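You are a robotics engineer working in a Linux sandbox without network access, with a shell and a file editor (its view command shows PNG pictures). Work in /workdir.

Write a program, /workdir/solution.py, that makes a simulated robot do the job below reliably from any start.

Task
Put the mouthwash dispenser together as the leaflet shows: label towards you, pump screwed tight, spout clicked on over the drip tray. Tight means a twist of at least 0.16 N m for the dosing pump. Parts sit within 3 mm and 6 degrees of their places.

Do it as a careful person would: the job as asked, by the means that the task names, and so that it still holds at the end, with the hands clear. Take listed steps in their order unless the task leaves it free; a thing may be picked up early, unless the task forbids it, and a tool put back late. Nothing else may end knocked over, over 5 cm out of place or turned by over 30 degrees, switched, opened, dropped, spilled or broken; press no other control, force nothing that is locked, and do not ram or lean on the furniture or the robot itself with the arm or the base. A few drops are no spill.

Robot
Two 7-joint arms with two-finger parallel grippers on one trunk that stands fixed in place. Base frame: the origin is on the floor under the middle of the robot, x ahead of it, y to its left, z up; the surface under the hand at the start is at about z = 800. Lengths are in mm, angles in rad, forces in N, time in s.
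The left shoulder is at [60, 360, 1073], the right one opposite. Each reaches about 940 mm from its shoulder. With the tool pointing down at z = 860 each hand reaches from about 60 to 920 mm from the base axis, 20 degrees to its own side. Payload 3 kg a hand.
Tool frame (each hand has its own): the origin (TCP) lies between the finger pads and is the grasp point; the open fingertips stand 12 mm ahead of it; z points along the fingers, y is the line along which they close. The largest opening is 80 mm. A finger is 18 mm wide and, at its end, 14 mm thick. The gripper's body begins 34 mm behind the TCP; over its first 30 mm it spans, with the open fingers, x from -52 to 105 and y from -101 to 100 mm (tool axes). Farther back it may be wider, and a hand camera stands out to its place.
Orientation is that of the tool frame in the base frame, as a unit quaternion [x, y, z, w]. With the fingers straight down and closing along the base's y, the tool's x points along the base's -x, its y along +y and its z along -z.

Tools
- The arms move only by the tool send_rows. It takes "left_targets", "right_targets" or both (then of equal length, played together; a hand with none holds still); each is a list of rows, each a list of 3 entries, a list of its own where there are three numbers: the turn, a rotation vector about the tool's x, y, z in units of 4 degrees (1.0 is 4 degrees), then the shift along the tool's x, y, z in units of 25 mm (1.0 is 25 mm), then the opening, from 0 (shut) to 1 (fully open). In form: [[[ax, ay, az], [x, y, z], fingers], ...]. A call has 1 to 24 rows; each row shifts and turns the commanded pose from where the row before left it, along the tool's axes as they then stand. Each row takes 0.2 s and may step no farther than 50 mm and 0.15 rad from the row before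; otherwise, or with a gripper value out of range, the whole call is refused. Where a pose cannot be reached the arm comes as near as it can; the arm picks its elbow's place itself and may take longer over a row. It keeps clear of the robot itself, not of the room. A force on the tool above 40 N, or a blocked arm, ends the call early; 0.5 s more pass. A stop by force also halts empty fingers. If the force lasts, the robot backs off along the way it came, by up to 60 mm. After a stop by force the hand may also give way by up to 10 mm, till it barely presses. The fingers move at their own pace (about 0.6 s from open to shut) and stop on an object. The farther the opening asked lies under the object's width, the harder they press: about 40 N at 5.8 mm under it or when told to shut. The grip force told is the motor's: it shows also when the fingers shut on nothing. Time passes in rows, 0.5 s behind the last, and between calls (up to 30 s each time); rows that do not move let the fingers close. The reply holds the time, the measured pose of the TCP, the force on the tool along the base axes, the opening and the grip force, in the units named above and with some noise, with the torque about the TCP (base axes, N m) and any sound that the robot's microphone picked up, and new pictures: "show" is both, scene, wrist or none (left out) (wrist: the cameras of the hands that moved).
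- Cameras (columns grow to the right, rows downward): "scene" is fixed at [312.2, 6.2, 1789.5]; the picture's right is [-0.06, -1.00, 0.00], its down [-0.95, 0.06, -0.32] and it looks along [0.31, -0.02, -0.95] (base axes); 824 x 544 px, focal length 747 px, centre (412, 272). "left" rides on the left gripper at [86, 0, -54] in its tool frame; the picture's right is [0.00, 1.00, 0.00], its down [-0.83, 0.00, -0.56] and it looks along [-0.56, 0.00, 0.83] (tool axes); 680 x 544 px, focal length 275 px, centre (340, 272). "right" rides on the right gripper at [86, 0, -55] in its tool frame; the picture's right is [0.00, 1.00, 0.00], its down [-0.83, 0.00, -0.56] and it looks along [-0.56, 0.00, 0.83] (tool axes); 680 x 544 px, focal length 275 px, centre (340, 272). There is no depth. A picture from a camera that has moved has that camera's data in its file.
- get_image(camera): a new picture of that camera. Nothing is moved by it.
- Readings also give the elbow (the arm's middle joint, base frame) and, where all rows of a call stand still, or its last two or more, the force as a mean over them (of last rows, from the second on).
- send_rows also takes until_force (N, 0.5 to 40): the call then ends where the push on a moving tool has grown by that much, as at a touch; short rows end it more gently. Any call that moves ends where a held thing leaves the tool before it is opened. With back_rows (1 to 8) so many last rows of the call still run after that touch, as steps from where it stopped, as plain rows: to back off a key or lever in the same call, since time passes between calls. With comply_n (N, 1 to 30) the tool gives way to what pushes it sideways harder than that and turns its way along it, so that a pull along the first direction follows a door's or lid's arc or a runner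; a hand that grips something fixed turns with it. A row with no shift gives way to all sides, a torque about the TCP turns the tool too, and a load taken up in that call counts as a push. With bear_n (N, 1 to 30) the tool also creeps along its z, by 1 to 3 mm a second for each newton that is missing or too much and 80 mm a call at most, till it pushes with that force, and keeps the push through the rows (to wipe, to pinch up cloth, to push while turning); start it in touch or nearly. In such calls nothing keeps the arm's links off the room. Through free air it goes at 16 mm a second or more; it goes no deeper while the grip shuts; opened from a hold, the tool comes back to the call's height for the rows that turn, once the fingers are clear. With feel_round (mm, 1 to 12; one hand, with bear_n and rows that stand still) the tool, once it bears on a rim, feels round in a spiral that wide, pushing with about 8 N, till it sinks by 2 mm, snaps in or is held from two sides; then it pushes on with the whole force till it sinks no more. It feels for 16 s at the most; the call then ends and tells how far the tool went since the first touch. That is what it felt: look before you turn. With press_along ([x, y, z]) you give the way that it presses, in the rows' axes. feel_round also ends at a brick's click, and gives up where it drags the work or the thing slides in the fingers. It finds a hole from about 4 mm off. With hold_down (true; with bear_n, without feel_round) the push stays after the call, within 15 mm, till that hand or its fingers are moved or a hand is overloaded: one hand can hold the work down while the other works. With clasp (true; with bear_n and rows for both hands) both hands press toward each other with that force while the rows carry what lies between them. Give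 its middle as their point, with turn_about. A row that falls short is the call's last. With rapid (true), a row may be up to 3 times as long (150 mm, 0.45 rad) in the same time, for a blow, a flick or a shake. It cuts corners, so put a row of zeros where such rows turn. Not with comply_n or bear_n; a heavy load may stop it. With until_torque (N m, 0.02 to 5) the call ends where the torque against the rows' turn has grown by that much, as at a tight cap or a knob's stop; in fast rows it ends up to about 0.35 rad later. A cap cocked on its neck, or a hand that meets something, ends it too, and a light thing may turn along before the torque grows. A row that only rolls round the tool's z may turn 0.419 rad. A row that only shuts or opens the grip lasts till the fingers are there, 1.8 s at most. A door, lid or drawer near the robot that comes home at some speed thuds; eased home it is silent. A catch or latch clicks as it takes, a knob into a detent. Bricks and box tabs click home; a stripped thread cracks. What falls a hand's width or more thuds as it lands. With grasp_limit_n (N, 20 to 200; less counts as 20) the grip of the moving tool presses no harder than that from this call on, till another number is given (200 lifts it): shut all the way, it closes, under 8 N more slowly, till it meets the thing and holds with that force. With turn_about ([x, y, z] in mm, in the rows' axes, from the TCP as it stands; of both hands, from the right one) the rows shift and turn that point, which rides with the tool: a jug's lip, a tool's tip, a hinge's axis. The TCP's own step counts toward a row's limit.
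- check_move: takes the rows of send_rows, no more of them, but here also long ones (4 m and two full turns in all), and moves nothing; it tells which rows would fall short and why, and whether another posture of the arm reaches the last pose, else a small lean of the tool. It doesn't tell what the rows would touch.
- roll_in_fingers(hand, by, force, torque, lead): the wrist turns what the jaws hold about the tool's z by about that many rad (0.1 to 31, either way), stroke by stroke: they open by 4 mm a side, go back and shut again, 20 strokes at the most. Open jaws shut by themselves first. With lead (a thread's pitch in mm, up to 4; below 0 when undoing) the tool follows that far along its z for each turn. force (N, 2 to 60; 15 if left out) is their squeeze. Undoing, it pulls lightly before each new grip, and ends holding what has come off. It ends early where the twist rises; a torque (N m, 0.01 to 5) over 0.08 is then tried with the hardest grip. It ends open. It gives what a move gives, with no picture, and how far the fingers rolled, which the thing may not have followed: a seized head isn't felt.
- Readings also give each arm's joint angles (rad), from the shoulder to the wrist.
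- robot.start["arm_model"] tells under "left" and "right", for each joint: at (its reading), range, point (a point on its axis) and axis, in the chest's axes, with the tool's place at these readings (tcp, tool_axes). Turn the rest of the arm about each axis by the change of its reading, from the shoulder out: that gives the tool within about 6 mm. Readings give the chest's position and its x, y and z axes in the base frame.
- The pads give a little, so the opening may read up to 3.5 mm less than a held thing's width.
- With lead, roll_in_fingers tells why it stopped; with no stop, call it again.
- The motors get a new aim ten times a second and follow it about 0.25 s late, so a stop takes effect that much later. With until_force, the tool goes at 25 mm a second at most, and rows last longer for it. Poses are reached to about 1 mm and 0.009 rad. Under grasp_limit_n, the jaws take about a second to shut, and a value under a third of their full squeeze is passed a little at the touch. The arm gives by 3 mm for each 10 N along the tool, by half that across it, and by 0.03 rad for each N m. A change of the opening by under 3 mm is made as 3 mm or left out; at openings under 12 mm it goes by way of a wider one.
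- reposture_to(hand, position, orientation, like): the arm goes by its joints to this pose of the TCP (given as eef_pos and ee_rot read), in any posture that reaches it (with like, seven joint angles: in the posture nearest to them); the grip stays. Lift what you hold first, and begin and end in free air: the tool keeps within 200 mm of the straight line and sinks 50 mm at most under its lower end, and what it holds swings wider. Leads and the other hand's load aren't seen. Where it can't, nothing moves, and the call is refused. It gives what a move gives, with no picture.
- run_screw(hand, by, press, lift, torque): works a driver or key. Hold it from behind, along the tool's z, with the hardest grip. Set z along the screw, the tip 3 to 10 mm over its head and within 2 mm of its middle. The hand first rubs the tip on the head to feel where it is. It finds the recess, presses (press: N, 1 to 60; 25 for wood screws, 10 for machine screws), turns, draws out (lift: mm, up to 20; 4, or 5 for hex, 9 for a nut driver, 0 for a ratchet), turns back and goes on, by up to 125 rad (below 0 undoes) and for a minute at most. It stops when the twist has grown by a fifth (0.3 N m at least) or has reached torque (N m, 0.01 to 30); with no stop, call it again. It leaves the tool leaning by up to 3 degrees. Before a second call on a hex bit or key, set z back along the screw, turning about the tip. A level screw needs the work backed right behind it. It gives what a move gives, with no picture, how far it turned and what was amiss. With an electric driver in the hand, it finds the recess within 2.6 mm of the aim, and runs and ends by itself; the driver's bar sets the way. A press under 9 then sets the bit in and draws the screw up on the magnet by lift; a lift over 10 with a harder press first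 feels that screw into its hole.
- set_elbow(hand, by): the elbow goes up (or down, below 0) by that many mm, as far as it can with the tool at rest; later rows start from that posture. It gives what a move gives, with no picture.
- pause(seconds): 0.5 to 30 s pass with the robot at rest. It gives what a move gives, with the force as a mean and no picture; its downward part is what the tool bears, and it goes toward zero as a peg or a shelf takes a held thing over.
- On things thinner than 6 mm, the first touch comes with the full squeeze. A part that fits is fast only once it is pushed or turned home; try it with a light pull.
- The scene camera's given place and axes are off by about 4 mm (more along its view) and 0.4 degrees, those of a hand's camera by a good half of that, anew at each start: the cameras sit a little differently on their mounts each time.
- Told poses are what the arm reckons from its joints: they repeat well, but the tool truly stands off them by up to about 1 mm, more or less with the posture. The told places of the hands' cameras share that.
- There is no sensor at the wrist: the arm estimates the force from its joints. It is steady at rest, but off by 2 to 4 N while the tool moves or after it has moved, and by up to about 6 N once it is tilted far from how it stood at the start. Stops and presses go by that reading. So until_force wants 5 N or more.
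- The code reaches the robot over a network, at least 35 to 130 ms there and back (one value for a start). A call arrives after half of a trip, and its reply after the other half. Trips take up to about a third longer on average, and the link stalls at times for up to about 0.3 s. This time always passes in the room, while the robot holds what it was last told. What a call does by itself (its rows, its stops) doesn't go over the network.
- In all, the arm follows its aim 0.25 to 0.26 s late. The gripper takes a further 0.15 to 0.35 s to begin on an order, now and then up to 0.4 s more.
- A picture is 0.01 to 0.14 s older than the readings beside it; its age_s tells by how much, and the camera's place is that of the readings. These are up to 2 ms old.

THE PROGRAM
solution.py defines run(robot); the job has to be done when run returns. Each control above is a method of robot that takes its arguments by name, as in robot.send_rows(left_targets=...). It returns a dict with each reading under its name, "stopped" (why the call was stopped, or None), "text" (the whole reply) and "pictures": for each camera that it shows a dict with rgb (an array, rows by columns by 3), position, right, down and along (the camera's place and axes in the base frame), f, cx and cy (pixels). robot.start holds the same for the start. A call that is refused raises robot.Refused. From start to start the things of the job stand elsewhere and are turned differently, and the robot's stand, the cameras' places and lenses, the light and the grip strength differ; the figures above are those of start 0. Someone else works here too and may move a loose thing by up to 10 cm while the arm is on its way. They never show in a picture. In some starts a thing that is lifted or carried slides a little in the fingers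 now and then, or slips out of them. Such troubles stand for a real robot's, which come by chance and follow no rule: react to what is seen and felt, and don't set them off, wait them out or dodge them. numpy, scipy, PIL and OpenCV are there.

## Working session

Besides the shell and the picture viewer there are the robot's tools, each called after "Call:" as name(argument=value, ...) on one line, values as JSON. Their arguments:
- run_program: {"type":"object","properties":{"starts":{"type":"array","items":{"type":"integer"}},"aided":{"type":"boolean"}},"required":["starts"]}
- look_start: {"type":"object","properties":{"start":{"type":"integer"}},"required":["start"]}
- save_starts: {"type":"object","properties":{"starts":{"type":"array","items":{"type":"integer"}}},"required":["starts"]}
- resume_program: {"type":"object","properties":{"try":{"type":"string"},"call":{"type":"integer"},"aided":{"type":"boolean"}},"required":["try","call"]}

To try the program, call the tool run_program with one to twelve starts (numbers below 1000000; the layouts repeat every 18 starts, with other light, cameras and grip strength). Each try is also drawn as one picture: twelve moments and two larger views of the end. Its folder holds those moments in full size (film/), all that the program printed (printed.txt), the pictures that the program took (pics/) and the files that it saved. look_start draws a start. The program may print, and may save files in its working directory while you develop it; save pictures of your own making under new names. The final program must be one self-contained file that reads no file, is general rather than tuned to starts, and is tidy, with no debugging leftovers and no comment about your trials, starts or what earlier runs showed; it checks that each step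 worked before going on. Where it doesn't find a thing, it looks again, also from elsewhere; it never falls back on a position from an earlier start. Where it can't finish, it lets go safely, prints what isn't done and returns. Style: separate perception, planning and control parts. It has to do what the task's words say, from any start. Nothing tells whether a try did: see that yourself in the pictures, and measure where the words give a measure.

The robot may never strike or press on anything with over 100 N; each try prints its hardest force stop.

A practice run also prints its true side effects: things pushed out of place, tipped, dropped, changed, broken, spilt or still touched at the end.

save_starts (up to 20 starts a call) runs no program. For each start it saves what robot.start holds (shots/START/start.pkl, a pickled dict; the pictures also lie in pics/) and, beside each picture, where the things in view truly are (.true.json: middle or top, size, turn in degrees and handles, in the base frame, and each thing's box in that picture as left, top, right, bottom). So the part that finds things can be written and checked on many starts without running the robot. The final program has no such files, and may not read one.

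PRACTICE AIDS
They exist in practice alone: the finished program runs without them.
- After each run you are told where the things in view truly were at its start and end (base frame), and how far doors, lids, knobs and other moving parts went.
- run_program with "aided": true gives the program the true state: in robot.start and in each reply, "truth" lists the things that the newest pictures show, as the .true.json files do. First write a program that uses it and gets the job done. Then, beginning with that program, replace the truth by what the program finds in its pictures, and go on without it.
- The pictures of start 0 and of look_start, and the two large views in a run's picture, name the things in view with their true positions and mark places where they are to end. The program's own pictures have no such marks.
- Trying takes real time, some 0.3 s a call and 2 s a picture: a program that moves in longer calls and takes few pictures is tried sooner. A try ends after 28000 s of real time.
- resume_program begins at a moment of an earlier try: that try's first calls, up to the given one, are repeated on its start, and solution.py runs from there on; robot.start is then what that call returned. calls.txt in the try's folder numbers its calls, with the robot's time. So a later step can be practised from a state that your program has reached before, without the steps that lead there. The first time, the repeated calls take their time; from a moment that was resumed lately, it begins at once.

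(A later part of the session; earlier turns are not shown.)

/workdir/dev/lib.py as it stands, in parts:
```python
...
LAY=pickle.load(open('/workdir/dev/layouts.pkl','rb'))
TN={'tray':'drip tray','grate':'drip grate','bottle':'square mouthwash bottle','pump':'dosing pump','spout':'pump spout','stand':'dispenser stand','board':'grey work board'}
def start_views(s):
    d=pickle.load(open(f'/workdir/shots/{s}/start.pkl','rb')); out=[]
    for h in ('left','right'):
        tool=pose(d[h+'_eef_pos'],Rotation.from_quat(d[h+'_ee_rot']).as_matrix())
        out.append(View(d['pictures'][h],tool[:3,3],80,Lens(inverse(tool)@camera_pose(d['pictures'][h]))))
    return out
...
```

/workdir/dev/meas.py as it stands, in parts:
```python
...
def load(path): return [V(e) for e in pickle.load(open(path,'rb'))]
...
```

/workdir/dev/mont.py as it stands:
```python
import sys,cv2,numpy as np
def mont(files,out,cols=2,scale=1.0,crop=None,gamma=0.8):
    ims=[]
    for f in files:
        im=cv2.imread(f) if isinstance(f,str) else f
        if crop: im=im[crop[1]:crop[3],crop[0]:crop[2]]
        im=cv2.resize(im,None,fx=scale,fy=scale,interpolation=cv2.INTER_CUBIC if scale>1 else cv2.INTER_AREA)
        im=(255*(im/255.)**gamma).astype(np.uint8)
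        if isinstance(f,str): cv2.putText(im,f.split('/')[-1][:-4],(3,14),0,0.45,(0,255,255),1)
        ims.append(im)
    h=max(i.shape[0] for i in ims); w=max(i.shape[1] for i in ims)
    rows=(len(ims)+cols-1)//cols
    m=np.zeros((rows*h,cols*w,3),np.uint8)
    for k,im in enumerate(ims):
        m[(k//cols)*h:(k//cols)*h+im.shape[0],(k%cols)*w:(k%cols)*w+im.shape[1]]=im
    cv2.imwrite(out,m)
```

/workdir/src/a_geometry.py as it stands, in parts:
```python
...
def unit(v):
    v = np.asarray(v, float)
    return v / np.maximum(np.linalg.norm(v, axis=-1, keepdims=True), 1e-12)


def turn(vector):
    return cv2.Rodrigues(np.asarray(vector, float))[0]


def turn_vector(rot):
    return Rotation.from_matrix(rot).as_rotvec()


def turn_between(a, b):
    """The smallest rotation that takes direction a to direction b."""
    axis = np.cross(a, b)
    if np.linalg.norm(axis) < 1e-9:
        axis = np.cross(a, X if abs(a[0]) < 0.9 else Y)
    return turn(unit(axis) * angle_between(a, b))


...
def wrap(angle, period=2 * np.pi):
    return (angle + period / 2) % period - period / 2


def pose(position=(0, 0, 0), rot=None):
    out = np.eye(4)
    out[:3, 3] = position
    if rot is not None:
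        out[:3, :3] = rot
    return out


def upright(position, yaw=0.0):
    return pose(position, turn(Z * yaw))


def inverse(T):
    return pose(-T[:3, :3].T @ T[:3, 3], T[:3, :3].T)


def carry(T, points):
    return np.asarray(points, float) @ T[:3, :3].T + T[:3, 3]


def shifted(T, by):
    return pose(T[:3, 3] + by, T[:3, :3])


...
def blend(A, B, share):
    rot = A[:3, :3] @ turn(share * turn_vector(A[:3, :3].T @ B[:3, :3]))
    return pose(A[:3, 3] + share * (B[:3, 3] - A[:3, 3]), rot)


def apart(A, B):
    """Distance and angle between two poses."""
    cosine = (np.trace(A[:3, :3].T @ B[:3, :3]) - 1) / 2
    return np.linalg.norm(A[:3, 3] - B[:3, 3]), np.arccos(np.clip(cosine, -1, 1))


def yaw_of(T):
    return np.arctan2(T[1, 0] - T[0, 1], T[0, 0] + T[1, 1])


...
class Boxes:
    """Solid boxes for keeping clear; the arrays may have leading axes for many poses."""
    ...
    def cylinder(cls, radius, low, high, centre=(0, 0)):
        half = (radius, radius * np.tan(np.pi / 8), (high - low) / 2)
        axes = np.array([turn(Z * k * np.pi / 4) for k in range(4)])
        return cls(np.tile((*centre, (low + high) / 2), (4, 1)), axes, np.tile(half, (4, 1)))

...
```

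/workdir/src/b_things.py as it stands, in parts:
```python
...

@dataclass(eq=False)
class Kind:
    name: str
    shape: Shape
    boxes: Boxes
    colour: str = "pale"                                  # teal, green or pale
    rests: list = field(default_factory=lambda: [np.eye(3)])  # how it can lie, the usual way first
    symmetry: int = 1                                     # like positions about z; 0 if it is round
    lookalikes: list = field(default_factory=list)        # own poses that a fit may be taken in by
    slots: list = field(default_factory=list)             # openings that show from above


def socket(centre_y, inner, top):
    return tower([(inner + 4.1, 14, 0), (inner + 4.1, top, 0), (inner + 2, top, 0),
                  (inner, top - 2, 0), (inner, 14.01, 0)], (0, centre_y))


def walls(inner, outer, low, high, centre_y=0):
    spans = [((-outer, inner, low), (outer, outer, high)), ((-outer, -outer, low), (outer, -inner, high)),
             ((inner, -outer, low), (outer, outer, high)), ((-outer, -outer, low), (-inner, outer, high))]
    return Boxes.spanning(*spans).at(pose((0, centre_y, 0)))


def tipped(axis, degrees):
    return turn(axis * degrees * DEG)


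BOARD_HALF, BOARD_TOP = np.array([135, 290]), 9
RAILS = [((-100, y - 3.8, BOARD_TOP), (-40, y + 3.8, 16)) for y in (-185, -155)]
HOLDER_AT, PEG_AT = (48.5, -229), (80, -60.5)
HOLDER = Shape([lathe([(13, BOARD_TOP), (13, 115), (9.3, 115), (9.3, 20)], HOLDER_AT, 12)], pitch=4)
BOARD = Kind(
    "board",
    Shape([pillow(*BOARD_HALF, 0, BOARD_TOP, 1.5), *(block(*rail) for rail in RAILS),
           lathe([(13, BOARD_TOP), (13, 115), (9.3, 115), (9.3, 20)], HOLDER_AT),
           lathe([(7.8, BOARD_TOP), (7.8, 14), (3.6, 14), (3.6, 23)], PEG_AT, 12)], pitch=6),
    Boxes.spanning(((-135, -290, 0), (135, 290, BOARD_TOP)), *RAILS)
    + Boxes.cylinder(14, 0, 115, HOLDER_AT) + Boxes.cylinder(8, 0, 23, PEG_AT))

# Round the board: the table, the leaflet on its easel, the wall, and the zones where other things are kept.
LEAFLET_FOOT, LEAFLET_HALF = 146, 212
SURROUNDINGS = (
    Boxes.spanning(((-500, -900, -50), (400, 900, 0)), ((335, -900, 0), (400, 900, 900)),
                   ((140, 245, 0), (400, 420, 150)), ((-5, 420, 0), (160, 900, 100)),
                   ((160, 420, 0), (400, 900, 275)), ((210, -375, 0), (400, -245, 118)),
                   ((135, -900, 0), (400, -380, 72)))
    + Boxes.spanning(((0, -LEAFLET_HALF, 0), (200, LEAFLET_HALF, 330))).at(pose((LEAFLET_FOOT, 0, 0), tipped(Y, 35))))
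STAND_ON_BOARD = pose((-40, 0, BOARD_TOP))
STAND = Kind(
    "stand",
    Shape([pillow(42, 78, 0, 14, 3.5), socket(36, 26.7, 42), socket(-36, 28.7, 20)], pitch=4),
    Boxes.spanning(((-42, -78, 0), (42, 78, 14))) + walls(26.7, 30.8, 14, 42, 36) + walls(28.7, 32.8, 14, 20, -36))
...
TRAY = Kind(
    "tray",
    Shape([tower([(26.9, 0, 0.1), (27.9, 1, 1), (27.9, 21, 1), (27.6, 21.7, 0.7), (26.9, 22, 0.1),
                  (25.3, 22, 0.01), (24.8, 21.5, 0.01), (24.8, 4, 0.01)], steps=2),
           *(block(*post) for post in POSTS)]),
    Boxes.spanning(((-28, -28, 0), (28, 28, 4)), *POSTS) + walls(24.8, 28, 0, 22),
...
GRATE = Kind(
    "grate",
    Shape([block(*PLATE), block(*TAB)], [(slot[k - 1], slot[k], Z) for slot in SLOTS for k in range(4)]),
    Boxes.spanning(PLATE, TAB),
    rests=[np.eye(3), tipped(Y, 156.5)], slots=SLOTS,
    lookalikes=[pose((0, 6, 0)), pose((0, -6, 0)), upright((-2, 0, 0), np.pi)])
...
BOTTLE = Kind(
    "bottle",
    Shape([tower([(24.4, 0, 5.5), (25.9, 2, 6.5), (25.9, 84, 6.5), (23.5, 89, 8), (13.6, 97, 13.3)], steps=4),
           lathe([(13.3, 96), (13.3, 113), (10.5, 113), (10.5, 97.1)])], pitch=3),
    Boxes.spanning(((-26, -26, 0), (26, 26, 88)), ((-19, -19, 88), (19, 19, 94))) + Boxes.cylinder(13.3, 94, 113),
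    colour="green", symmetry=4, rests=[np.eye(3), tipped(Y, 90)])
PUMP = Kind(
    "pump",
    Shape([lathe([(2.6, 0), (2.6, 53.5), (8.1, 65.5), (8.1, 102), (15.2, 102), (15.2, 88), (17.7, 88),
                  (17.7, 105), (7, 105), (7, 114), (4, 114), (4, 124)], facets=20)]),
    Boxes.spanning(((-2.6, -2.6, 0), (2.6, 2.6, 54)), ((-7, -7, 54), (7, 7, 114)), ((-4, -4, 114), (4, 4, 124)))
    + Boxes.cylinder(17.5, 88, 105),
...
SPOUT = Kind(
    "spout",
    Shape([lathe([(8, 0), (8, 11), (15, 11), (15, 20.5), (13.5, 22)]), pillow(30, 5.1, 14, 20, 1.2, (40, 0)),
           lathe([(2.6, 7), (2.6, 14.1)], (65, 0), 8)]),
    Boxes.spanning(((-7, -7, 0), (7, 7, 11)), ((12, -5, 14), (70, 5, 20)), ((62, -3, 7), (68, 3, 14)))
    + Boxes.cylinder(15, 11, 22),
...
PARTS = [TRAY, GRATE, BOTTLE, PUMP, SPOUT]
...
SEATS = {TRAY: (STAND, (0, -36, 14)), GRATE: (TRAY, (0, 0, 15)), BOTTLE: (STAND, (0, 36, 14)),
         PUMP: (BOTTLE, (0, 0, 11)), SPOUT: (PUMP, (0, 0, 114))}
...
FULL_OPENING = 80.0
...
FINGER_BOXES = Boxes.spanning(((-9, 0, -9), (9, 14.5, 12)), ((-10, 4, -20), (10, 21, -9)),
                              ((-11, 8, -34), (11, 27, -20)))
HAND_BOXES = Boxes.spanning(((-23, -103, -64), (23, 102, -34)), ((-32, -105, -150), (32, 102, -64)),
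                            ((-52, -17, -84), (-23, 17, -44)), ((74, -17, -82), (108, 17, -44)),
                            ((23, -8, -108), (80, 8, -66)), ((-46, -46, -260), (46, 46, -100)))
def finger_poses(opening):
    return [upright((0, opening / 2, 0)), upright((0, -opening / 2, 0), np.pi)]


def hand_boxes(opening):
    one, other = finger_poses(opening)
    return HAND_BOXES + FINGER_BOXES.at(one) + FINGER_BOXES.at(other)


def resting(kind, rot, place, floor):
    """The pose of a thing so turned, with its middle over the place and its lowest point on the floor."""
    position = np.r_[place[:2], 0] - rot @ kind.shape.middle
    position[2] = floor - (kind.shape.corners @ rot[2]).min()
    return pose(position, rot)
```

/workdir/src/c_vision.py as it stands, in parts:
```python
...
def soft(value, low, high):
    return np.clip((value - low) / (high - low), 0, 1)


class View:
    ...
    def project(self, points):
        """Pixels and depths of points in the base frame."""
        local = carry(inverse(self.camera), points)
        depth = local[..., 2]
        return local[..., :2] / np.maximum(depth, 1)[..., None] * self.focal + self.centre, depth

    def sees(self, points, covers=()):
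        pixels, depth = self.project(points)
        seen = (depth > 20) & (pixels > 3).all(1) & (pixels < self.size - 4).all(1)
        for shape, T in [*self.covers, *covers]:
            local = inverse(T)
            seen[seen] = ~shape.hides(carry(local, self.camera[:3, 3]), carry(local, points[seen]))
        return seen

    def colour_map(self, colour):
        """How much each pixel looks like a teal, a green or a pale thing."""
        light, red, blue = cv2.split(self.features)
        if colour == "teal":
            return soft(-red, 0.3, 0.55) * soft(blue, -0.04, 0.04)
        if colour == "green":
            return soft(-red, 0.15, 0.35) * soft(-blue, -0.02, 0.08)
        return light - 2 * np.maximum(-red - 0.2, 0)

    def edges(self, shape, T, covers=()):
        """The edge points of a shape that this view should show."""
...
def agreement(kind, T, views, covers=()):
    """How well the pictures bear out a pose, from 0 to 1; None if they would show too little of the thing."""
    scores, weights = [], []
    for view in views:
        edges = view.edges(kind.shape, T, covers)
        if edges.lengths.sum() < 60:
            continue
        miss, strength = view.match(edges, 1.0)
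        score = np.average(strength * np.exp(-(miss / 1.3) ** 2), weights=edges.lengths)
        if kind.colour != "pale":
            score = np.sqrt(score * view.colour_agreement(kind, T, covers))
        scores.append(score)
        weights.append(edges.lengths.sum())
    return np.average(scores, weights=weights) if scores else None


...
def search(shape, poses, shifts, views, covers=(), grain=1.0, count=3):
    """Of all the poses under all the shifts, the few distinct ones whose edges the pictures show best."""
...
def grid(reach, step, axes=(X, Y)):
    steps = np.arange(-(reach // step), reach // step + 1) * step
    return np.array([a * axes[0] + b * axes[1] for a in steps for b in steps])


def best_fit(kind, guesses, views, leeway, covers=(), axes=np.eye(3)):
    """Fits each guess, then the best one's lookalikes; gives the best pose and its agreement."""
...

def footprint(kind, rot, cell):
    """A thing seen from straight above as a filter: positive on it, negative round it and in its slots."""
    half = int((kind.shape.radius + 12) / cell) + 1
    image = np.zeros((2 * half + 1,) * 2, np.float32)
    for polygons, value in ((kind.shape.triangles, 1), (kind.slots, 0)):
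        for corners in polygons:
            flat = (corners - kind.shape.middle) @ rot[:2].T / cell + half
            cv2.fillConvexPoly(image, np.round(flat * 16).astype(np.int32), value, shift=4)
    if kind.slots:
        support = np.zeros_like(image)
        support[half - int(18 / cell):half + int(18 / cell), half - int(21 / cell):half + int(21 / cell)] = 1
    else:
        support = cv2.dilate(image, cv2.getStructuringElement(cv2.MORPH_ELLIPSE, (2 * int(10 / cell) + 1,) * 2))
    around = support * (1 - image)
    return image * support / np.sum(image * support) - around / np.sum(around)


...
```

View /workdir/v/a.png

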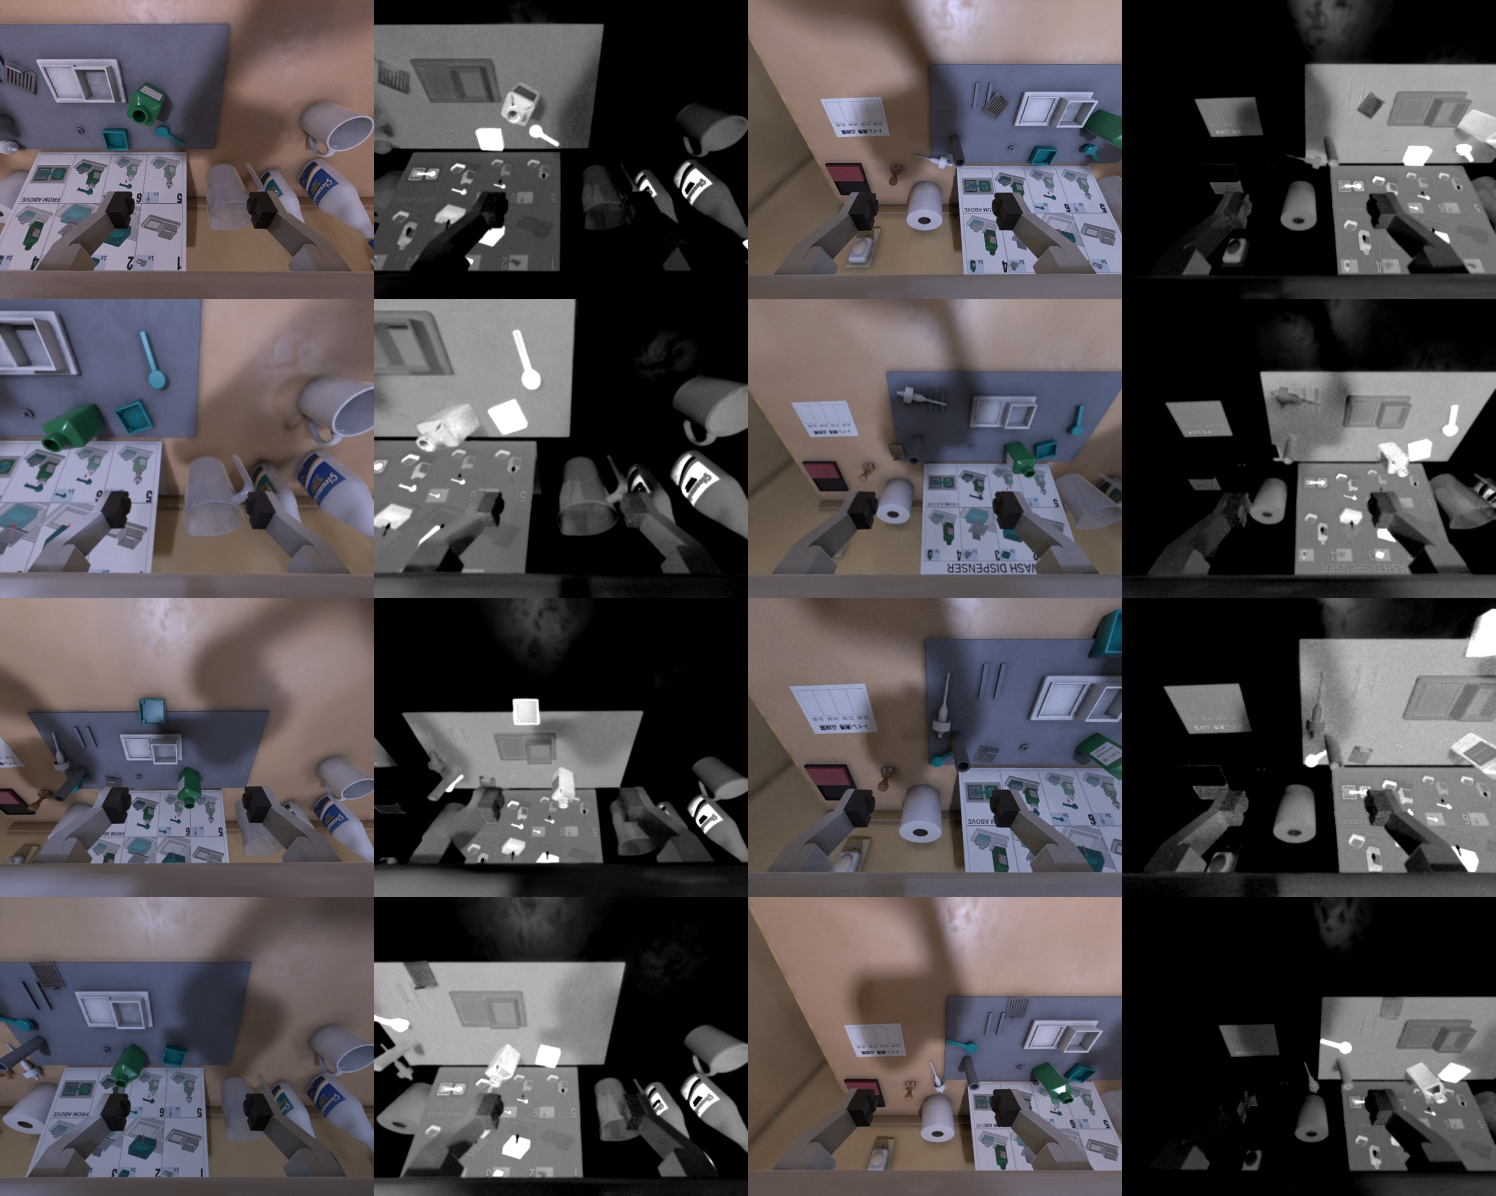

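```bash
cd /workdir && python - <<'EOF'
s=open('src/c_vision.py').read()
i=s.index('def footprint(')
s=s[:i]+'''def footprint(kind, cell):
    """A thing seen from straight above as a filter: positive on it, negative round it and in its slots."""
    margin = int(np.ceil(10 / cell)) + 2
    half = int(kind.shape.radius / cell) + margin + 1
    image = np.zeros((2 * half + 1,) * 2, np.float32)
    for polygons, value in ((kind.shape.triangles, 1), (kind.slots, 0)):
        for corners in polygons:
            flat = (corners - kind.shape.middle) @ kind.rests[0][:2].T / cell + half
            cv2.fillConvexPoly(image, np.round(flat * 16).astype(np.int32), value, shift=4)
    if kind.slots:
        support = np.zeros_like(image)
        support[half - int(21 / cell):half + int(22 / cell), half - int(17 / cell):half + int(16 / cell)] = 1
    else:
        support = cv2.dilate(image, cv2.getStructuringElement(cv2.MORPH_ELLIPSE, (2 * margin + 1,) * 2))
    around = support * (1 - image)
    return image * support / np.sum(image * support) - around / np.sum(around)


def level_grid(centre, half, cell, height):
    xs, ys = (np.arange(c - h, c + h, cell) for c, h in zip(centre, half))
    return np.stack([*np.meshgrid(xs, ys), np.full((len(ys), len(xs)), height)], -1)


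def from_above(view, colour, ground):
    """A view's colour map laid onto a level grid, and how well the view shows each cell."""
    pixels, depth = view.project(ground)
    coarse = cv2.resize(ground, (80, 80))
    seen = cv2.erode(view.sees(coarse.reshape(-1, 3)).reshape(80, 80).astype(np.float32), None)
    seen = cv2.resize(seen, depth.shape[::-1]) * np.minimum(1, 300 / np.maximum(depth, 1)) ** 2
    return cv2.remap(view.colour_map(colour), pixels.astype(np.float32), None, cv2.INTER_LINEAR,
                     borderMode=cv2.BORDER_REPLICATE), seen.astype(np.float32)


def likeness(kind, flat, cell, yaws):
    """For each cell of a map from above: how well the thing's footprint fits there, and at which yaw."""
    kernel = footprint(kind, cell)
    hub = ((len(kernel) - 1) / 2,) * 2
    best, best_yaw = np.zeros_like(flat), np.zeros_like(flat)
    for yaw in yaws:
        turned = cv2.warpAffine(kernel, cv2.getRotationMatrix2D(hub, -yaw / DEG, 1), kernel.shape)
        response = cv2.filter2D(flat, -1, turned - turned.mean(), borderType=cv2.BORDER_REPLICATE)
        best_yaw[response > best] = yaw
        best = np.maximum(best, response)
    return best, best_yaw


def peaks(response, ground, count):
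    """The cells of the highest separate peaks."""
    response, found = response.copy(), []
    while len(found) < count and response.max() > 0.01:
        found.append(np.unravel_index(np.argmax(response), response.shape))
        response[np.linalg.norm(ground - ground[found[-1]], axis=2) < 35] = 0
    return found
'''
s=s.replace('''        if colour == "green":
            return soft(-red, 0.15, 0.35) * soft(-blue, -0.02, 0.08)
''','''        if colour == "green":
            return soft(-red, 0.15, 0.35) * soft(-blue, -0.02, 0.08)
        if colour == "slate":
            return soft(blue - red, 0.0, 0.28)
''').replace('a teal, a green or a pale thing','a teal, green, slate or pale thing').replace('if kind.colour != "pale":','if kind.colour in ("teal", "green"):')
open('src/c_vision.py','w').write(s)
s=open('src/b_things.py').read()
s=s.replace('Boxes.cylinder(8, 0, 23, PEG_AT))','Boxes.cylinder(8, 0, 23, PEG_AT), colour="slate")').replace('# teal, green or pale','# teal, green, slate or pale')
open('src/b_things.py','w').write(s)
EOF
cat > dev/t_stand.py <<'EOF'
exec(open('/workdir/dev/lib.py').read())
def find_board(views):
    ground = level_grid((700, 0), (450, 650), 5.0, 809)
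    flats, seen = np.array([from_above(view, BOARD.colour, ground) for view in views]).transpose(1, 0, 2, 3)
    mosaic = (np.sum(flats * seen, 0) + 0.02) / (np.sum(seen, 0) + 0.04)
    response, yaws = likeness(BOARD, mosaic, 5.0, np.arange(-60, 61, 4) * DEG)
    guesses = []
    for cell in peaks(response, ground, 2):
        poses = [upright((*ground[cell][:2], 800), yaws[cell] + a * DEG) for a in range(-4, 5)]
        guesses += search(BOARD.shape, poses, grid(25, 5), views, grain=3, count=1)
    return best_fit(BOARD, guesses, views, (10, 10, 3, 0.003, 0.003, 0.05))
for s in range(36):
    t0=time.time()
    vs=start_views(s); tr=np.array(LAY[s%18]['dispenser stand']['centre'])
    B,sc=find_board(vs)
    t1=time.time()
    S=B@STAND_ON_BOARD
    g=search(STAND.shape,[S@upright((0,0,0),a*DEG) for a in (-6,0,6)],grid(16,4),vs,grain=2,count=1)
    T,sc2=best_fit(STAND,g,vs,(10,10,3,.01,.01,.1))
    print(s,'%.2f'%sc,B[:3,3]-tr-(40,0,-30),round(yaw_of(B)/DEG,1),'%.2f'%sc2,T[:3,3]-tr+(0,0,21),round(yaw_of(T)/DEG,1),'%.1f %.1f'%(t1-t0,time.time()-t1))
EOF
export OMP_NUM_THREADS=1; python dev/t_stand.py
```

```text
0 0.52 [ 1.7 -1.7 -0.7] 0.4 0.58 [ 1.7  2.5 -4.2] -0.7 0.4 0.1
1 0.72 [-2.6  1.9  1.7] 0.1 0.65 [-2.1  2.4  2.1] 0.1 0.3 0.1
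2 0.54 [-0.9  3.3  1.7] -0.1 0.61 [-0.9  1.1  6.4] 0.2 0.3 0.1
3 0.67 [ 6.7 -1.3 -4.2] -0.3 0.62 [ 6.4 -1.5 -3.9] -0.5 0.3 0.1
4 0.58 [-0.3  1.  -1.2] -0.3 0.60 [-1.   1.5 -0.9] -0.9 0.4 0.1
5 0.64 [ 1.8 -4.4 -2.9] -0.1 0.62 [ 2.6 -2.8 -2.9] -0.4 0.4 0.1
6 0.51 [ 2.1 -0.9  0.1] -0.2 0.54 [ 1.1 -0.1  1.1] -0.8 0.4 0.1
7 0.60 [-1.7  1.3  4. ] -0.1 0.54 [-0.6 -0.3  1.3] -0.5 0.4 0.1
8 0.55 [-1.8  0.3  3. ] 0.1 0.53 [ 0.8 -4.9  3.8] 0.2 0.4 0.1
9 0.57 [3.1 3.1 0.1] 0.2 0.57 [ 3.4  2.5 -0.8] 0.1 0.4 0.1
10 0.57 [ 3.2  3.3 -5.1] -0.3 0.65 [ 2.4  4.1 -4. ] -0.0 0.4 0.1
11 0.52 [-1.9  1.3  3. ] 0.0 0.63 [-2.5 -0.8  3.5] -0.1 0.4 0.1
12 0.56 [-1.   0.5 -1. ] -0.1 0.63 [ 1.5  2.4 -3.1] 0.0 0.3 0.1
13 0.50 [-1.1  1.4  7.4] -0.0 0.40 [-3.8  7.5  6.2] -0.6 0.4 0.1
14 0.62 [-2.  -0.1  4.7] -0.2 0.64 [-2.6  0.   5.5] -0.0 0.4 0.1
15 0.62 [-0.6 -0.1 -0.4] 0.1 0.60 [-2.2  1.3  2.9] 0.0 0.4 0.1
16 0.56 [-0.9  0.2  0.3] -0.1 0.63 [-0.7 -4.2  1.1] 0.8 0.4 0.1
17 0.53 [ 3.9  0.1 -1.3] -0.6 0.61 [ 2.2 -0.4 -0. ] -0.2 0.4 0.1
18 0.64 [-2.   2.5 -0.6] -0.1 0.72 [-1.3  3.6  0.5] -0.1 0.4 0.1
19 0.54 [ 0.3 -3.  -0.7] 0.2 0.64 [ 2.3 -2.4 -4.3] -0.7 0.4 0.1
20 0.58 [0.5 2.2 1.1] 0.1 0.65 [3.  1.3 0.1] -0.1 0.4 0.1
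21 0.64 [ 1.4  0.6 -2.8] 0.1 0.59 [ 1.3  1.4 -2.2] -0.5 0.4 0.1
22 0.65 [ 1.2  3.7 -4.4] -0.1 0.67 [ 0.4  3.7 -2.5] -0.0 0.4 0.1
23 0.56 [-0.6  3.4  0.8] 0.1 0.59 [-1.4  2.8  3.1] 0.0 0.4 0.1
24 0.54 [-1.5 -2.1 -1.8] 0.2 0.69 [ 0.3  1.3 -4.6] 0.2 0.4 0.1
25 0.52 [-0.1 -1.1  2. ] -0.2 0.62 [-1.3 -1.1  4.5] -0.3 0.4 0.1
26 0.62 [ 2.3  1.6 -3.2] 0.0 0.59 [ 1.6  2.  -2.1] 0.3 0.4 0.1
27 0.47 [ 2.2  0.7 -1. ] -0.5 0.57 [-1.9  1.3  1.2] -0.2 0.4 0.1
28 0.53 [0.4 1.8 1.6] -0.6 0.60 [ 1.2 -2.1  3.8] -0.5 0.4 0.1
29 0.63 [-0.7  0.5  3.9] -0.0 0.57 [-0.7 -0.5  3.7] -0.1 0.4 0.1
30 0.49 [-0.4  2.  -1.6] -0.6 0.53 [ 0.1  2.4 -1.1] -0.3 0.4 0.1
31 0.53 [-0.2  0.1 -3.3] 0.0 0.49 [ 2.8  0.1 -2.6] 0.5 0.4 0.1
32 0.63 [ 1.4  4.9 -2.6] 0.0 0.58 [ 0.4  0.7 -1.5] -0.1 0.4 0.1
33 0.60 [ 3.6 -0.6 -0.5] -0.1 0.57 [ 3.7 -0.3 -0.6] -0.2 0.4 0.1
34 0.43 [-1.4 -0.   2.8] 1.5 0.55 [-3.8 -3.5  0.6] 0.3 0.4 0.1
35 0.56 [ 0.2  0.7 -3.3] -0.5 0.58 [-0.9  0.6 -2.7] 0.0 0.4 0.1
```

```bash
cd /workdir && cat > src/e_planning.py <<'EOF'


# ======================================================================================
# Planning: reach, grips, destinations and routes
# ======================================================================================

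DOWN = np.diag([-1.0, 1.0, -1.0])
ROW_SHIFT, ROW_TURN = 32.0, 0.14
JAW_ROOM = 14.0           # how much wider than a thing the jaws stand on their way to it
MOST_LEAN = 66 * DEG
REGRIP_COST = 9.0


def pointing_down(position, yaw=0.0, lean=0.0):
    """A tool pose; a positive lean turns the fingers towards the camera's side."""
    return pose(position, turn(Z * yaw) @ turn(Y * lean) @ DOWN)


def drawn_back(T, distance):
    return T @ pose((0, 0, -distance))


def heading(T):
    """The turn of a tool about the vertical, whatever its lean."""
    return np.arctan2(-T[..., 1, 0] - T[..., 0, 1], T[..., 1, 1] - T[..., 0, 0])


class Arm:
    """An arm's kinematics, from the robot's own model of it."""

    def __init__(self, hand, start):
        model = start["arm_model"][hand]
        chest = pose(start["chest position"], np.array(start["chest axes"], float).T)
        self.hand, self.side = hand, 1 if hand == "left" else -1
        self.at, self.limits = np.array(model["at"], float), np.array(model["range"], float)
        self.limits[3, 0] = 0.65  # an elbow straighter than this is at full stretch
        self.points, self.axes = carry(chest, model["point"]), unit(model["axis"]) @ chest[:3, :3].T
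        self.tool = chest @ pose(model["tcp"], Rotation.from_matrix(np.array(model["tool_axes"]).T).as_matrix())
        self.home = pointing_down((self.points[0, 0] + 330, self.points[0, 1] * 1.1, 1100), -self.side * 30 * DEG)

    def forward(self, angles):
        """Tool poses, joint points and joint axes for rows of joint angles."""
        T, points, axes = np.tile(np.eye(4), (len(angles), 1, 1)), [], []
        for point, axis, change in zip(self.points, self.axes, (angles - self.at).T):
            points.append(T[:, :3, :3] @ point + T[:, :3, 3])
            axes.append(T[:, :3, :3] @ axis)
            joint = np.tile(np.eye(4), (len(angles), 1, 1))
            joint[:, :3, :3] = Rotation.from_rotvec(change[:, None] * axis).as_matrix()
            joint[:, :3, 3] = point - joint[:, :3, :3] @ point
            T = T @ joint
        return T @ self.tool, np.stack(points, 1), np.stack(axes, 1)

    def bearing(self, T):
        offset = T[..., :2, 3] - self.points[0, :2]
        return np.arctan2(offset[..., 1], offset[..., 0])

    def winding(self, T, last_joint):
        """The tool's heading counted in whole turns, as the last joint has to make it."""
        rough = (heading(self.tool) + self.bearing(T) - self.bearing(self.tool)
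                 + np.sign(self.axes[6, 2]) * (last_joint - self.at[6]))
        return rough + wrap(heading(T) - rough)

    def solve(self, tools):
        """Joint angles with the elbow up for tool poses, and which of these poses they reach."""
        angles = np.tile([0, 0.3, 0, 1.8, 0, 1.0, 0], (len(tools), 1)).astype(float)
        angles[:, 0] = np.sign(self.axes[0, 2]) * self.bearing(tools)
        middle = self.limits[6].mean()
        angles[:, 6] = middle + np.sign(self.axes[6, 2]) * wrap(heading(tools) - self.winding(tools, middle)
                                                                + wrap(heading(tools) - self.rough(tools, middle)))
        for _ in range(22):
            reached, points, axes = self.forward(angles)
            miss = np.c_[(tools[:, :3, 3] - reached[:, :3, 3]) / 400,
                         turn_vector(tools[:, :3, :3] @ reached[:, :3, :3].transpose(0, 2, 1))]
            rates = np.concatenate([np.cross(axes, reached[:, None, :3, 3] - points) / 400, axes], 2)
            drift = np.zeros_like(angles)
            drift[:, 2] = -0.5 * angles[:, 2]
            spread = rates.transpose(0, 2, 1)
            step = drift + (rates @ np.linalg.solve(spread @ rates + 1e-3 * np.eye(6),
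                                                    miss[..., None] - spread @ drift[..., None]))[..., 0]
            step *= np.minimum(1, 0.4 / (np.abs(step).max(1, keepdims=True) + 1e-9))
            angles = np.clip(angles + step, *self.limits.T)
        return angles, np.abs(miss).max(1) < 0.005

    def strain(self, tools, obstacles):
        """The cost of holding the tool at these poses; endless where the arm can't or would touch something."""
        if not len(tools):
            return np.zeros(0)
        angles, reached = self.solve(tools)
        room = np.minimum(angles - self.limits[:, 0], self.limits[:, 1] - angles)
        _, points, axes = self.forward(angles)
        wrist, forearm, across = points[:, 5], points[:, 3] - points[:, 5], axes[:, 5]
        centres = np.stack([wrist + share * forearm + side * across
                            for share, side in ((0, 0), (0, 75), (0, -75), (0.3, 55), (0.3, -55), (0.6, 0))], 1)
        links = Boxes(centres, np.tile(np.eye(3), (*centres.shape[:2], 1, 1)), np.full((6, 3), 52.0))
        fine = reached & (room.min(1) > 0.1) & (links.gap(obstacles) > 8)
        return np.where(fine, np.sum((np.maximum(0.4 - room, 0) / 0.2) ** 2, 1), np.inf)
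EOF
python - <<'EOF'
s=open('/workdir/src/e_planning.py').read()
old=s[s.index('    def winding('):s.index('        for _ in range(22):')]
new='''    def plain_heading(self, T, last_joint):
        """The heading, in whole turns, that a tool pointing straight down at this place would have."""
        return (heading(self.tool) + self.bearing(T) - self.bearing(self.tool)
                + np.sign(self.axes[6, 2]) * (last_joint - self.at[6]))

    def winding(self, T, last_joint):
        """The tool's heading counted in whole turns, as the last joint makes it."""
        plain = self.plain_heading(T, last_joint)
        return plain + wrap(heading(T) - plain)

    def solve(self, tools):
        """Joint angles with the elbow up for tool poses, and which of these poses they reach."""
        angles = np.tile([0, 0.3, 0, 1.8, 0, 1.0, self.limits[6].mean()], (len(tools), 1))
        angles[:, 0] = np.sign(self.axes[0, 2]) * self.bearing(tools)
        angles[:, 6] += np.sign(self.axes[6, 2]) * wrap(heading(tools) - self.plain_heading(tools, angles[:, 6]))
'''
s=s.replace(old,new)
s+='''

@dataclass(eq=False)
class Grip:
    tool: np.ndarray      # the tool's pose in the thing's frame
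    width: float
    cost: float = 0.0

    @property
    def opening(self):
        return min(self.width + JAW_ROOM, FULL_OPENING)


def fingertip_depth(lean):
    return 12 * np.cos(lean) + 9 * abs(np.sin(lean))


def make_grips():
    def fan(yaws, leans):
        return [(yaw * DEG, sign * lean * DEG) for yaw in yaws for lean in leans for sign in (1, -1)[:1 + (lean > 0)]]

    square = range(0, 360, 90)
    tray = [Grip(pointing_down((0, 0, 8 + fingertip_depth(lean)), yaw, lean), 55.5)
            for yaw, lean in fan(square, (0, 15, 30, 45))]
    tray += [Grip(pointing_down((*turn(Z * yaw)[:2, 1] * side * 26.4, 8 + fingertip_depth(lean)), yaw, lean), 3, 4)
             for yaw, lean in fan(square, (0, 20)) for side in (1, -1)]
    grate = [Grip(pointing_down((20.9, 0, 8.8 + fingertip_depth(lean)), yaw, lean), 2.6, abs(lean))
             for yaw, lean in fan((90, 270), (0, 12, 24, 36))]
    bottle = [Grip(pointing_down((0, 0, 84 - 24 * (lean / (90 * DEG)) ** 2), yaw, lean), 51.5)
              for yaw, lean in fan(square, (0, 15, 30, 45, 60, 75, 90))]
    bottle += [Grip(pointing_down((0, 0, 98 + fingertip_depth(lean)), yaw, lean), 26.5, 2)
               for yaw, lean in fan(range(0, 360, 30), (0, 20))]
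    pump = [Grip(drawn_back(pointing_down((0, 0, 96.5), (half_turn + roll) * DEG, sign * slant * DEG), back), 35.4,
                 abs(roll) / 10 + (sign > 0) * 0.5 + (back - 2) / 4)
            for half_turn, sign in ((0, -1), (180, 1)) for slant in range(30, 111, 10)
            for roll, back in ((0, 2), (0, 6), (12, 6), (-12, 6))]
    spout = [Grip(pointing_down((0, 0, 5 + fingertip_depth(lean)), yaw, lean), 29.5, abs(np.sin(yaw)) * 2 + abs(lean))
             for yaw, lean in fan([a + b for a in (0, 180) for b in (-34, -17, 0, 17, 34)], (0, 15, 30))]
    return {TRAY: tray, GRATE: grate, BOTTLE: bottle, PUMP: pump, SPOUT: spout}


GRIPS = make_grips()


def visit_cost(arm, tools, openings, obstacles):
    """The cost of bringing the open hand to each of these poses and away again; endless where it can't be."""
    lean = np.arccos(np.clip(-tools[:, 2, 2], -1, 1))
    cost = np.where(lean < MOST_LEAN, (lean / (32 * DEG)) ** 2, np.inf)
    for back in (0, 12, 25, 45, 70):
        for opening in np.unique(openings):
            k = np.flatnonzero(np.isfinite(cost) & (openings == opening))
            there = drawn_back(tools[k], back)
            body = HAND_BOXES.at(there).gap(obstacles)
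            fingers = finger_boxes(opening).at(there).gap(obstacles)
            crowding = (np.maximum(14 - body, 0) / 6) ** 2 + (np.maximum(4 - fingers, 0) / 2.5) ** 2
            cost[k] += np.where((body > 3.5) & (fingers > 0.9), crowding / (1 + back / 10), np.inf)
    for back in (0, 70):
        k = np.flatnonzero(np.isfinite(cost))
        cost[k] += arm.strain(drawn_back(tools[k], back), obstacles) / (1 + back / 70)
    return cost


def cost_table(arm, places, grips, obstacles):
    """The cost of each grip (columns) on a thing at each place (rows)."""
    if not len(places) or not grips:
        return np.full((len(places), len(grips)), np.inf)
    tools = np.array(places)[:, None] @ np.array([grip.tool for grip in grips])
    openings = np.tile([grip.opening for grip in grips], len(places))
    return visit_cost(arm, tools.reshape(-1, 4, 4), openings, obstacles).reshape(len(places), len(grips))


@dataclass
class Transfer:
    arm: Arm
    grip: Grip
    goal: np.ndarray
    seating: bool         # whether the goal is the seat, or a place to take a new grip at
    cost: float


def transfers(kind, holds, seats, spare_places, arms, obstacles):
    """Ways to get a thing onto its seat, the cheapest first; some begin by setting it down for a new grip.

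    holds lists the (arm, grip, cost) with which the thing can be taken; spare_places() gives free places.
    """
    def onward(places, extra, seating):
        found = []
        for arm in arms:
            own = [(grip, cost) for holder, grip, cost in holds if holder is arm]
            table = cost_table(arm, places, [grip for grip, _ in own], obstacles) + np.reshape(extra, (-1, 1))
            for (grip, cost), column in zip(own, table.T):
                found += [Transfer(arm, grip, places[k], seating, cost + column[k])
                          for k in np.argsort(column)[:3] if np.isfinite(column[k])]
        return found

    options = onward(seats, np.zeros(len(seats)), True)
    if min((option.cost for option in options), default=np.inf) > REGRIP_COST:
        places, grips = spare_places(), GRIPS[kind]
        own_cost = np.tile([grip.cost for grip in grips], len(arms))
        at_places = np.hstack([cost_table(arm, places, grips, obstacles) for arm in arms])
        held = np.hstack([cost_table(arm, seats, grips, obstacles) for arm in arms]).min(0)
        for _ in range(2):
            to_go = (at_places + own_cost + held).min(1) + REGRIP_COST
            held = np.minimum(held, (at_places + to_go[:, None]).min(0, initial=np.inf))
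        options += onward(places, to_go, False)
    return sorted(options, key=lambda option: option.cost)


def holds_on(kind, T, arms, obstacles):
    """The (arm, grip, cost) with which a thing can be taken where it lies."""
    grips = GRIPS[kind]
    return [(arm, grip, cost + grip.cost) for arm in arms
            for grip, cost in zip(grips, cost_table(arm, [T], grips, obstacles)[0]) if np.isfinite(cost)]


def sweep(A, B, winding_change, shift=ROW_SHIFT):
    """Poses one row apart from A (left out) to B, the heading changing by the given angle."""
    def lean_of(T):
        return turn_vector(turn_between(-Z, T[:3, 2]))

    lean, lean_change = lean_of(A), lean_of(B) - lean_of(A)
    angle = np.linalg.norm(lean_change) + abs(winding_change)
    count = int(max(np.linalg.norm(B[:3, 3] - A[:3, 3]) / shift, angle / ROW_TURN)) + 1
    return [pose(A[:3, 3] + share * (B[:3, 3] - A[:3, 3]),
                 turn(lean + share * lean_change) @ turn(Z * (heading(A) + share * winding_change)) @ DOWN)
            for share in np.arange(1, count + 1) / count]


def route(arm, start, last_joint, goal, boxes, obstacles):
    """The shortest clear way of a few simple kinds, as legs of poses one row apart; None if there is none."""
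    goal_angles, _ = arm.solve(goal[None])
    change = arm.winding(goal, goal_angles[0, 6]) - arm.winding(start, last_joint)
    top = max(start[2, 3], goal[2, 3])
    ways = [[start, goal]]
    for rise, near, far in itertools.product((0, 25, 50, 90, 140), (0, 70, 150), (0, 70, 150)):
        ways.append([start, shifted(start, (-near, 0, top + rise - start[2, 3])),
                     shifted(goal, (-far, 0, top + rise - goal[2, 3])), goal])
    ends = boxes.at(np.array([start, goal])).gap(obstacles)
    for way in sorted(ways, key=lambda way: sum(apart(a, b)[0] for a, b in zip(way, way[1:]))):
        turns = [change] if len(way) == 2 else [0, change, 0]
        legs = [sweep(a, b, angle) for a, b, angle in zip(way, way[1:], turns)
                if apart(a, b)[0] > 0.01 or abs(angle) > 0 or len(way) == 2]
        poses = [start, *itertools.chain(*legs)]
        dense = np.array([blend(a, b, share) for a, b in zip(poses, poses[1:]) for share in (1 / 3, 2 / 3, 1)])
        wanted = np.minimum.reduce([np.full(len(dense), 16.0)] + [
            gap - 1 + 0.05 * np.linalg.norm(dense[:, :3, 3] - T[:3, 3], axis=1) for gap, T in zip(ends, (start, goal))])
        if (boxes.at(dense).gap(obstacles) >= wanted).all() and np.isfinite(arm.strain(dense[8::6], obstacles)).all():
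            return legs
    return None
'''
open('/workdir/src/e_planning.py','w').write(s)
s=open('/workdir/src/b_things.py').read()
s=s.replace('''def hand_boxes(opening):
    one, other = finger_poses(opening)
    return HAND_BOXES + FINGER_BOXES.at(one) + FINGER_BOXES.at(other)
''','''def finger_boxes(opening):
    one, other = finger_poses(opening)
    return FINGER_BOXES.at(one) + FINGER_BOXES.at(other)
''')
open('/workdir/src/b_things.py','w').write(s)
EOF
cat > dev/t_plan.py <<'EOF'
exec(open('/workdir/dev/lib.py').read())
from scipy.optimize import linprog
def floor_at(B,p):
    q=carry(inverse(B),p); h=np.where((abs(q[...,:2])<BOARD_HALF).all(-1),9.,0.)
    for lo,hi in RAILS: h=np.where(((q[...,:2]>lo[:2])&(q[...,:2]<hi[:2])).all(-1),16.,h)
    return h+800
def true_pose(kind,t,B):
    c=np.array(t['centre'],float); yaw=t['yaw']*DEG; tl=t['tilt']*DEG
    if kind is PUMP: R=turn(Z*(yaw+np.pi))@turn(Y*tl)
    elif kind is SPOUT: R=turn(Z*yaw)@turn(Y*tl)
    else:
        R0=turn(Z*(yaw+np.pi/2)); best=None
        for a in np.arange(0,360,10)*DEG:
            R=turn(np.array([np.cos(a),np.sin(a),0])*tl)@R0; T=pose(c-R@kind.shape.middle,R)
            P=carry(T,kind.shape.points); pen=np.maximum(floor_at(B,P)-P[:,2],0).max()+.3*abs(P[:,2].min()-t['foot_top_z'][0])
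            if best is None or pen<best[0]: best=(pen,R)
        R=best[1]
    return pose(c-R@kind.shape.middle,R)
def layout(s):
    t=LAY[s%18]; c=t['grey work board']['centre']; B=pose((c[0],c[1],800))
    return B,{k:true_pose(k,t[TN[k.name]],B) for k in PARTS}
if __name__=='__main__':
  d=pickle.load(open('/workdir/shots/0/start.pkl','rb')); arms=[Arm(h,d) for h in ('left','right')]
  for s in range(18):
    B,P=layout(s); P[STAND]=B@STAND_ON_BOARD; line=[]
    for kind in PARTS:
        t0=time.time()
        obs=(SURROUNDINGS+BOARD.boxes).at(B)
        for k,T in P.items():
            if k is not kind: obs=obs+k.boxes.at(T)
        base,off=SEATS[kind]; S=pose(carry(P[base],off))
        seats={TRAY:[S@upright((0,0,0),a*np.pi/2) for a in range(4)],PUMP:[S@upright((0,0,6),a*DEG) for a in range(0,360,20)],SPOUT:[S@upright((0,0,0),-np.pi/2)]}.get(kind,[S])
        def spare():
            return [resting(kind,turn(Z*a*DEG)@kind.rests[0],B[:3,3]+(-215,y,0),800) for y in (-100,100) for a in range(0,360,30)]
        holds=holds_on(kind,P[kind],arms,obs)
        o=transfers(kind,holds,seats,spare,arms,obs)
        if o:
            b=o[0]; T=P[kind]@b.grip.tool; G=b.goal@b.grip.tool
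            line.append(f"{kind.name} {len(holds)} {b.arm.hand[0]} {'' if b.seating else 'STAGE '}c{b.cost:.1f} l{np.degrees(np.arccos(-T[2,2])):.0f}/{np.degrees(np.arccos(-G[2,2]+0*1e-9) if G[2,2]>-1 else 0):.0f} w{b.grip.width:.0f} {time.time()-t0:.1f}s")
        else: line.append(f"{kind.name} {len(holds)} NONE")
        P[kind]=seats[0]
    print(s,' | '.join(line))
EOF
export OMP_NUM_THREADS=1; python dev/t_plan.py
```

```text
0 tray 17 l c0.6 l0/0 w56 0.1s | grate 13 l c0.9 l9/0 w3 0.1s | bottle 88 l c0.0 l0/0 w52 0.2s | pump 1 r STAGE c22.0 l37/32 w35 2.2s | spout 22 l c0.0 l7/0 w30 0.1s
1 tray 44 l c0.6 l0/0 w56 0.2s | grate 2 r c3.8 l12/12 w3 0.0s | bottle 109 l c0.0 l0/0 w52 0.2s | pump 0 NONE | spout 5 r c1.7 l10/15 w30 0.1s
2 tray 18 l c0.6 l0/0 w56 0.1s | grate 8 l c3.4 l0/0 w3 0.1s | bottle 55 r c0.0 l0/0 w52 0.1s | pump 0 NONE | spout 0 NONE
3 tray 41 l c0.8 l11/0 w56 0.2s | grate 18 l c0.8 l0/0 w3 0.1s | bottle 37 l c0.0 l0/0 w52 0.1s | pump 16 l c6.5 l23/60 w35 0.1s | spout 26 l c0.0 l7/0 w30 0.1s
4 tray 25 l c1.1 l8/15 w56 0.2s | grate 7 r c1.3 l11/12 w3 0.1s | bottle 57 l c0.4 l15/15 w52 0.2s | pump 21 r c6.2 l23/60 w35 0.1s | spout 15 l c1.3 l7/0 w30 0.1s
5 tray 68 l c0.6 l0/0 w56 0.2s | grate 4 l c0.8 l0/0 w3 0.1s | bottle 47 l c0.0 l0/0 w52 0.2s | pump 12 r STAGE c15.3 l10/10 w35 2.4s | spout 0 NONE
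6 tray 55 l c0.9 l3/15 w56 0.2s | grate 1 r c3.5 l12/12 w3 0.0s | bottle 97 l c0.0 l0/0 w52 0.2s | pump 8 r STAGE c15.9 l23/23 w35 2.3s | spout 0 NONE
7 tray 66 r c0.6 l0/0 w56 0.2s | grate 16 r c1.4 l14/12 w3 0.1s | bottle 15 l c1.8 l30/30 w52 0.1s | pump 0 NONE | spout 23 r c0.0 l7/0 w30 0.1s
8 tray 27 l c0.6 l0/0 w56 0.1s | grate 10 l c2.9 l23/24 w3 0.1s | bottle 57 l c0.0 l0/0 w52 0.2s | pump 45 r c4.8 l30/50 w35 0.2s | spout 0 NONE
9 tray 72 l c0.9 l15/0 w56 0.2s | grate 11 l c2.5 l24/12 w3 0.1s | bottle 54 l c0.0 l0/0 w52 0.2s | pump 62 l c3.1 l40/40 w35 0.5s | spout 35 l c0.0 l7/0 w30 0.1s
10 tray 4 l c1.3 l0/0 w56 0.1s | grate 20 r c1.0 l14/0 w3 0.1s | bottle 21 l c0.4 l15/15 w52 0.1s | pump 45 r c4.0 l50/40 w35 0.2s | spout 7 r c5.4 l21/15 w30 0.1s
11 tray 58 l c0.8 l13/0 w56 0.2s | grate 2 r c2.0 l12/12 w3 0.1s | bottle 105 l c0.0 l0/0 w52 0.2s | pump 0 NONE | spout 11 r c1.5 l22/15 w30 0.1s
12 tray 5 l c2.9 l0/0 w56 0.1s | grate 0 NONE | bottle 92 l c0.0 l0/0 w52 0.2s | pump 39 r c3.5 l45/40 w35 0.2s | spout 73 l c0.0 l7/0 w30 0.2s
13 tray 28 l c0.8 l12/0 w56 0.1s | grate 11 l c0.8 l0/0 w3 0.1s | bottle 73 l c0.0 l0/0 w52 0.2s | pump 0 NONE | spout 6 r c3.1 l24/30 w30 0.1s
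14 tray 9 l c2.3 l0/0 w56 0.1s | grate 2 r c2.0 l12/12 w3 0.1s | bottle 58 l c0.0 l0/0 w52 0.2s | pump 0 NONE | spout 0 NONE
15 tray 7 l c4.6 l0/0 w3 0.1s | grate 14 r c3.5 l24/24 w3 0.1s | bottle 35 r c0.4 l15/15 w52 0.1s | pump 0 NONE | spout 2 r c4.4 l21/15 w30 0.1s
16 tray 31 r c2.4 l30/30 w56 0.1s | grate 4 r c1.6 l20/12 w3 0.1s | bottle 49 l c4.0 l15/15 w52 0.1s | pump 38 r c4.5 l29/60 w35 0.1s | spout 6 r c4.8 l23/30 w30 0.1s
17 tray 73 l c0.8 l11/0 w56 0.2s | grate 14 l c0.8 l0/0 w3 0.1s | bottle 56 l c0.0 l0/0 w52 0.1s | pump 20 l STAGE c12.1 l0/0 w35 2.4s | spout 1 l c4.3 l36/30 w30 0.0s
```

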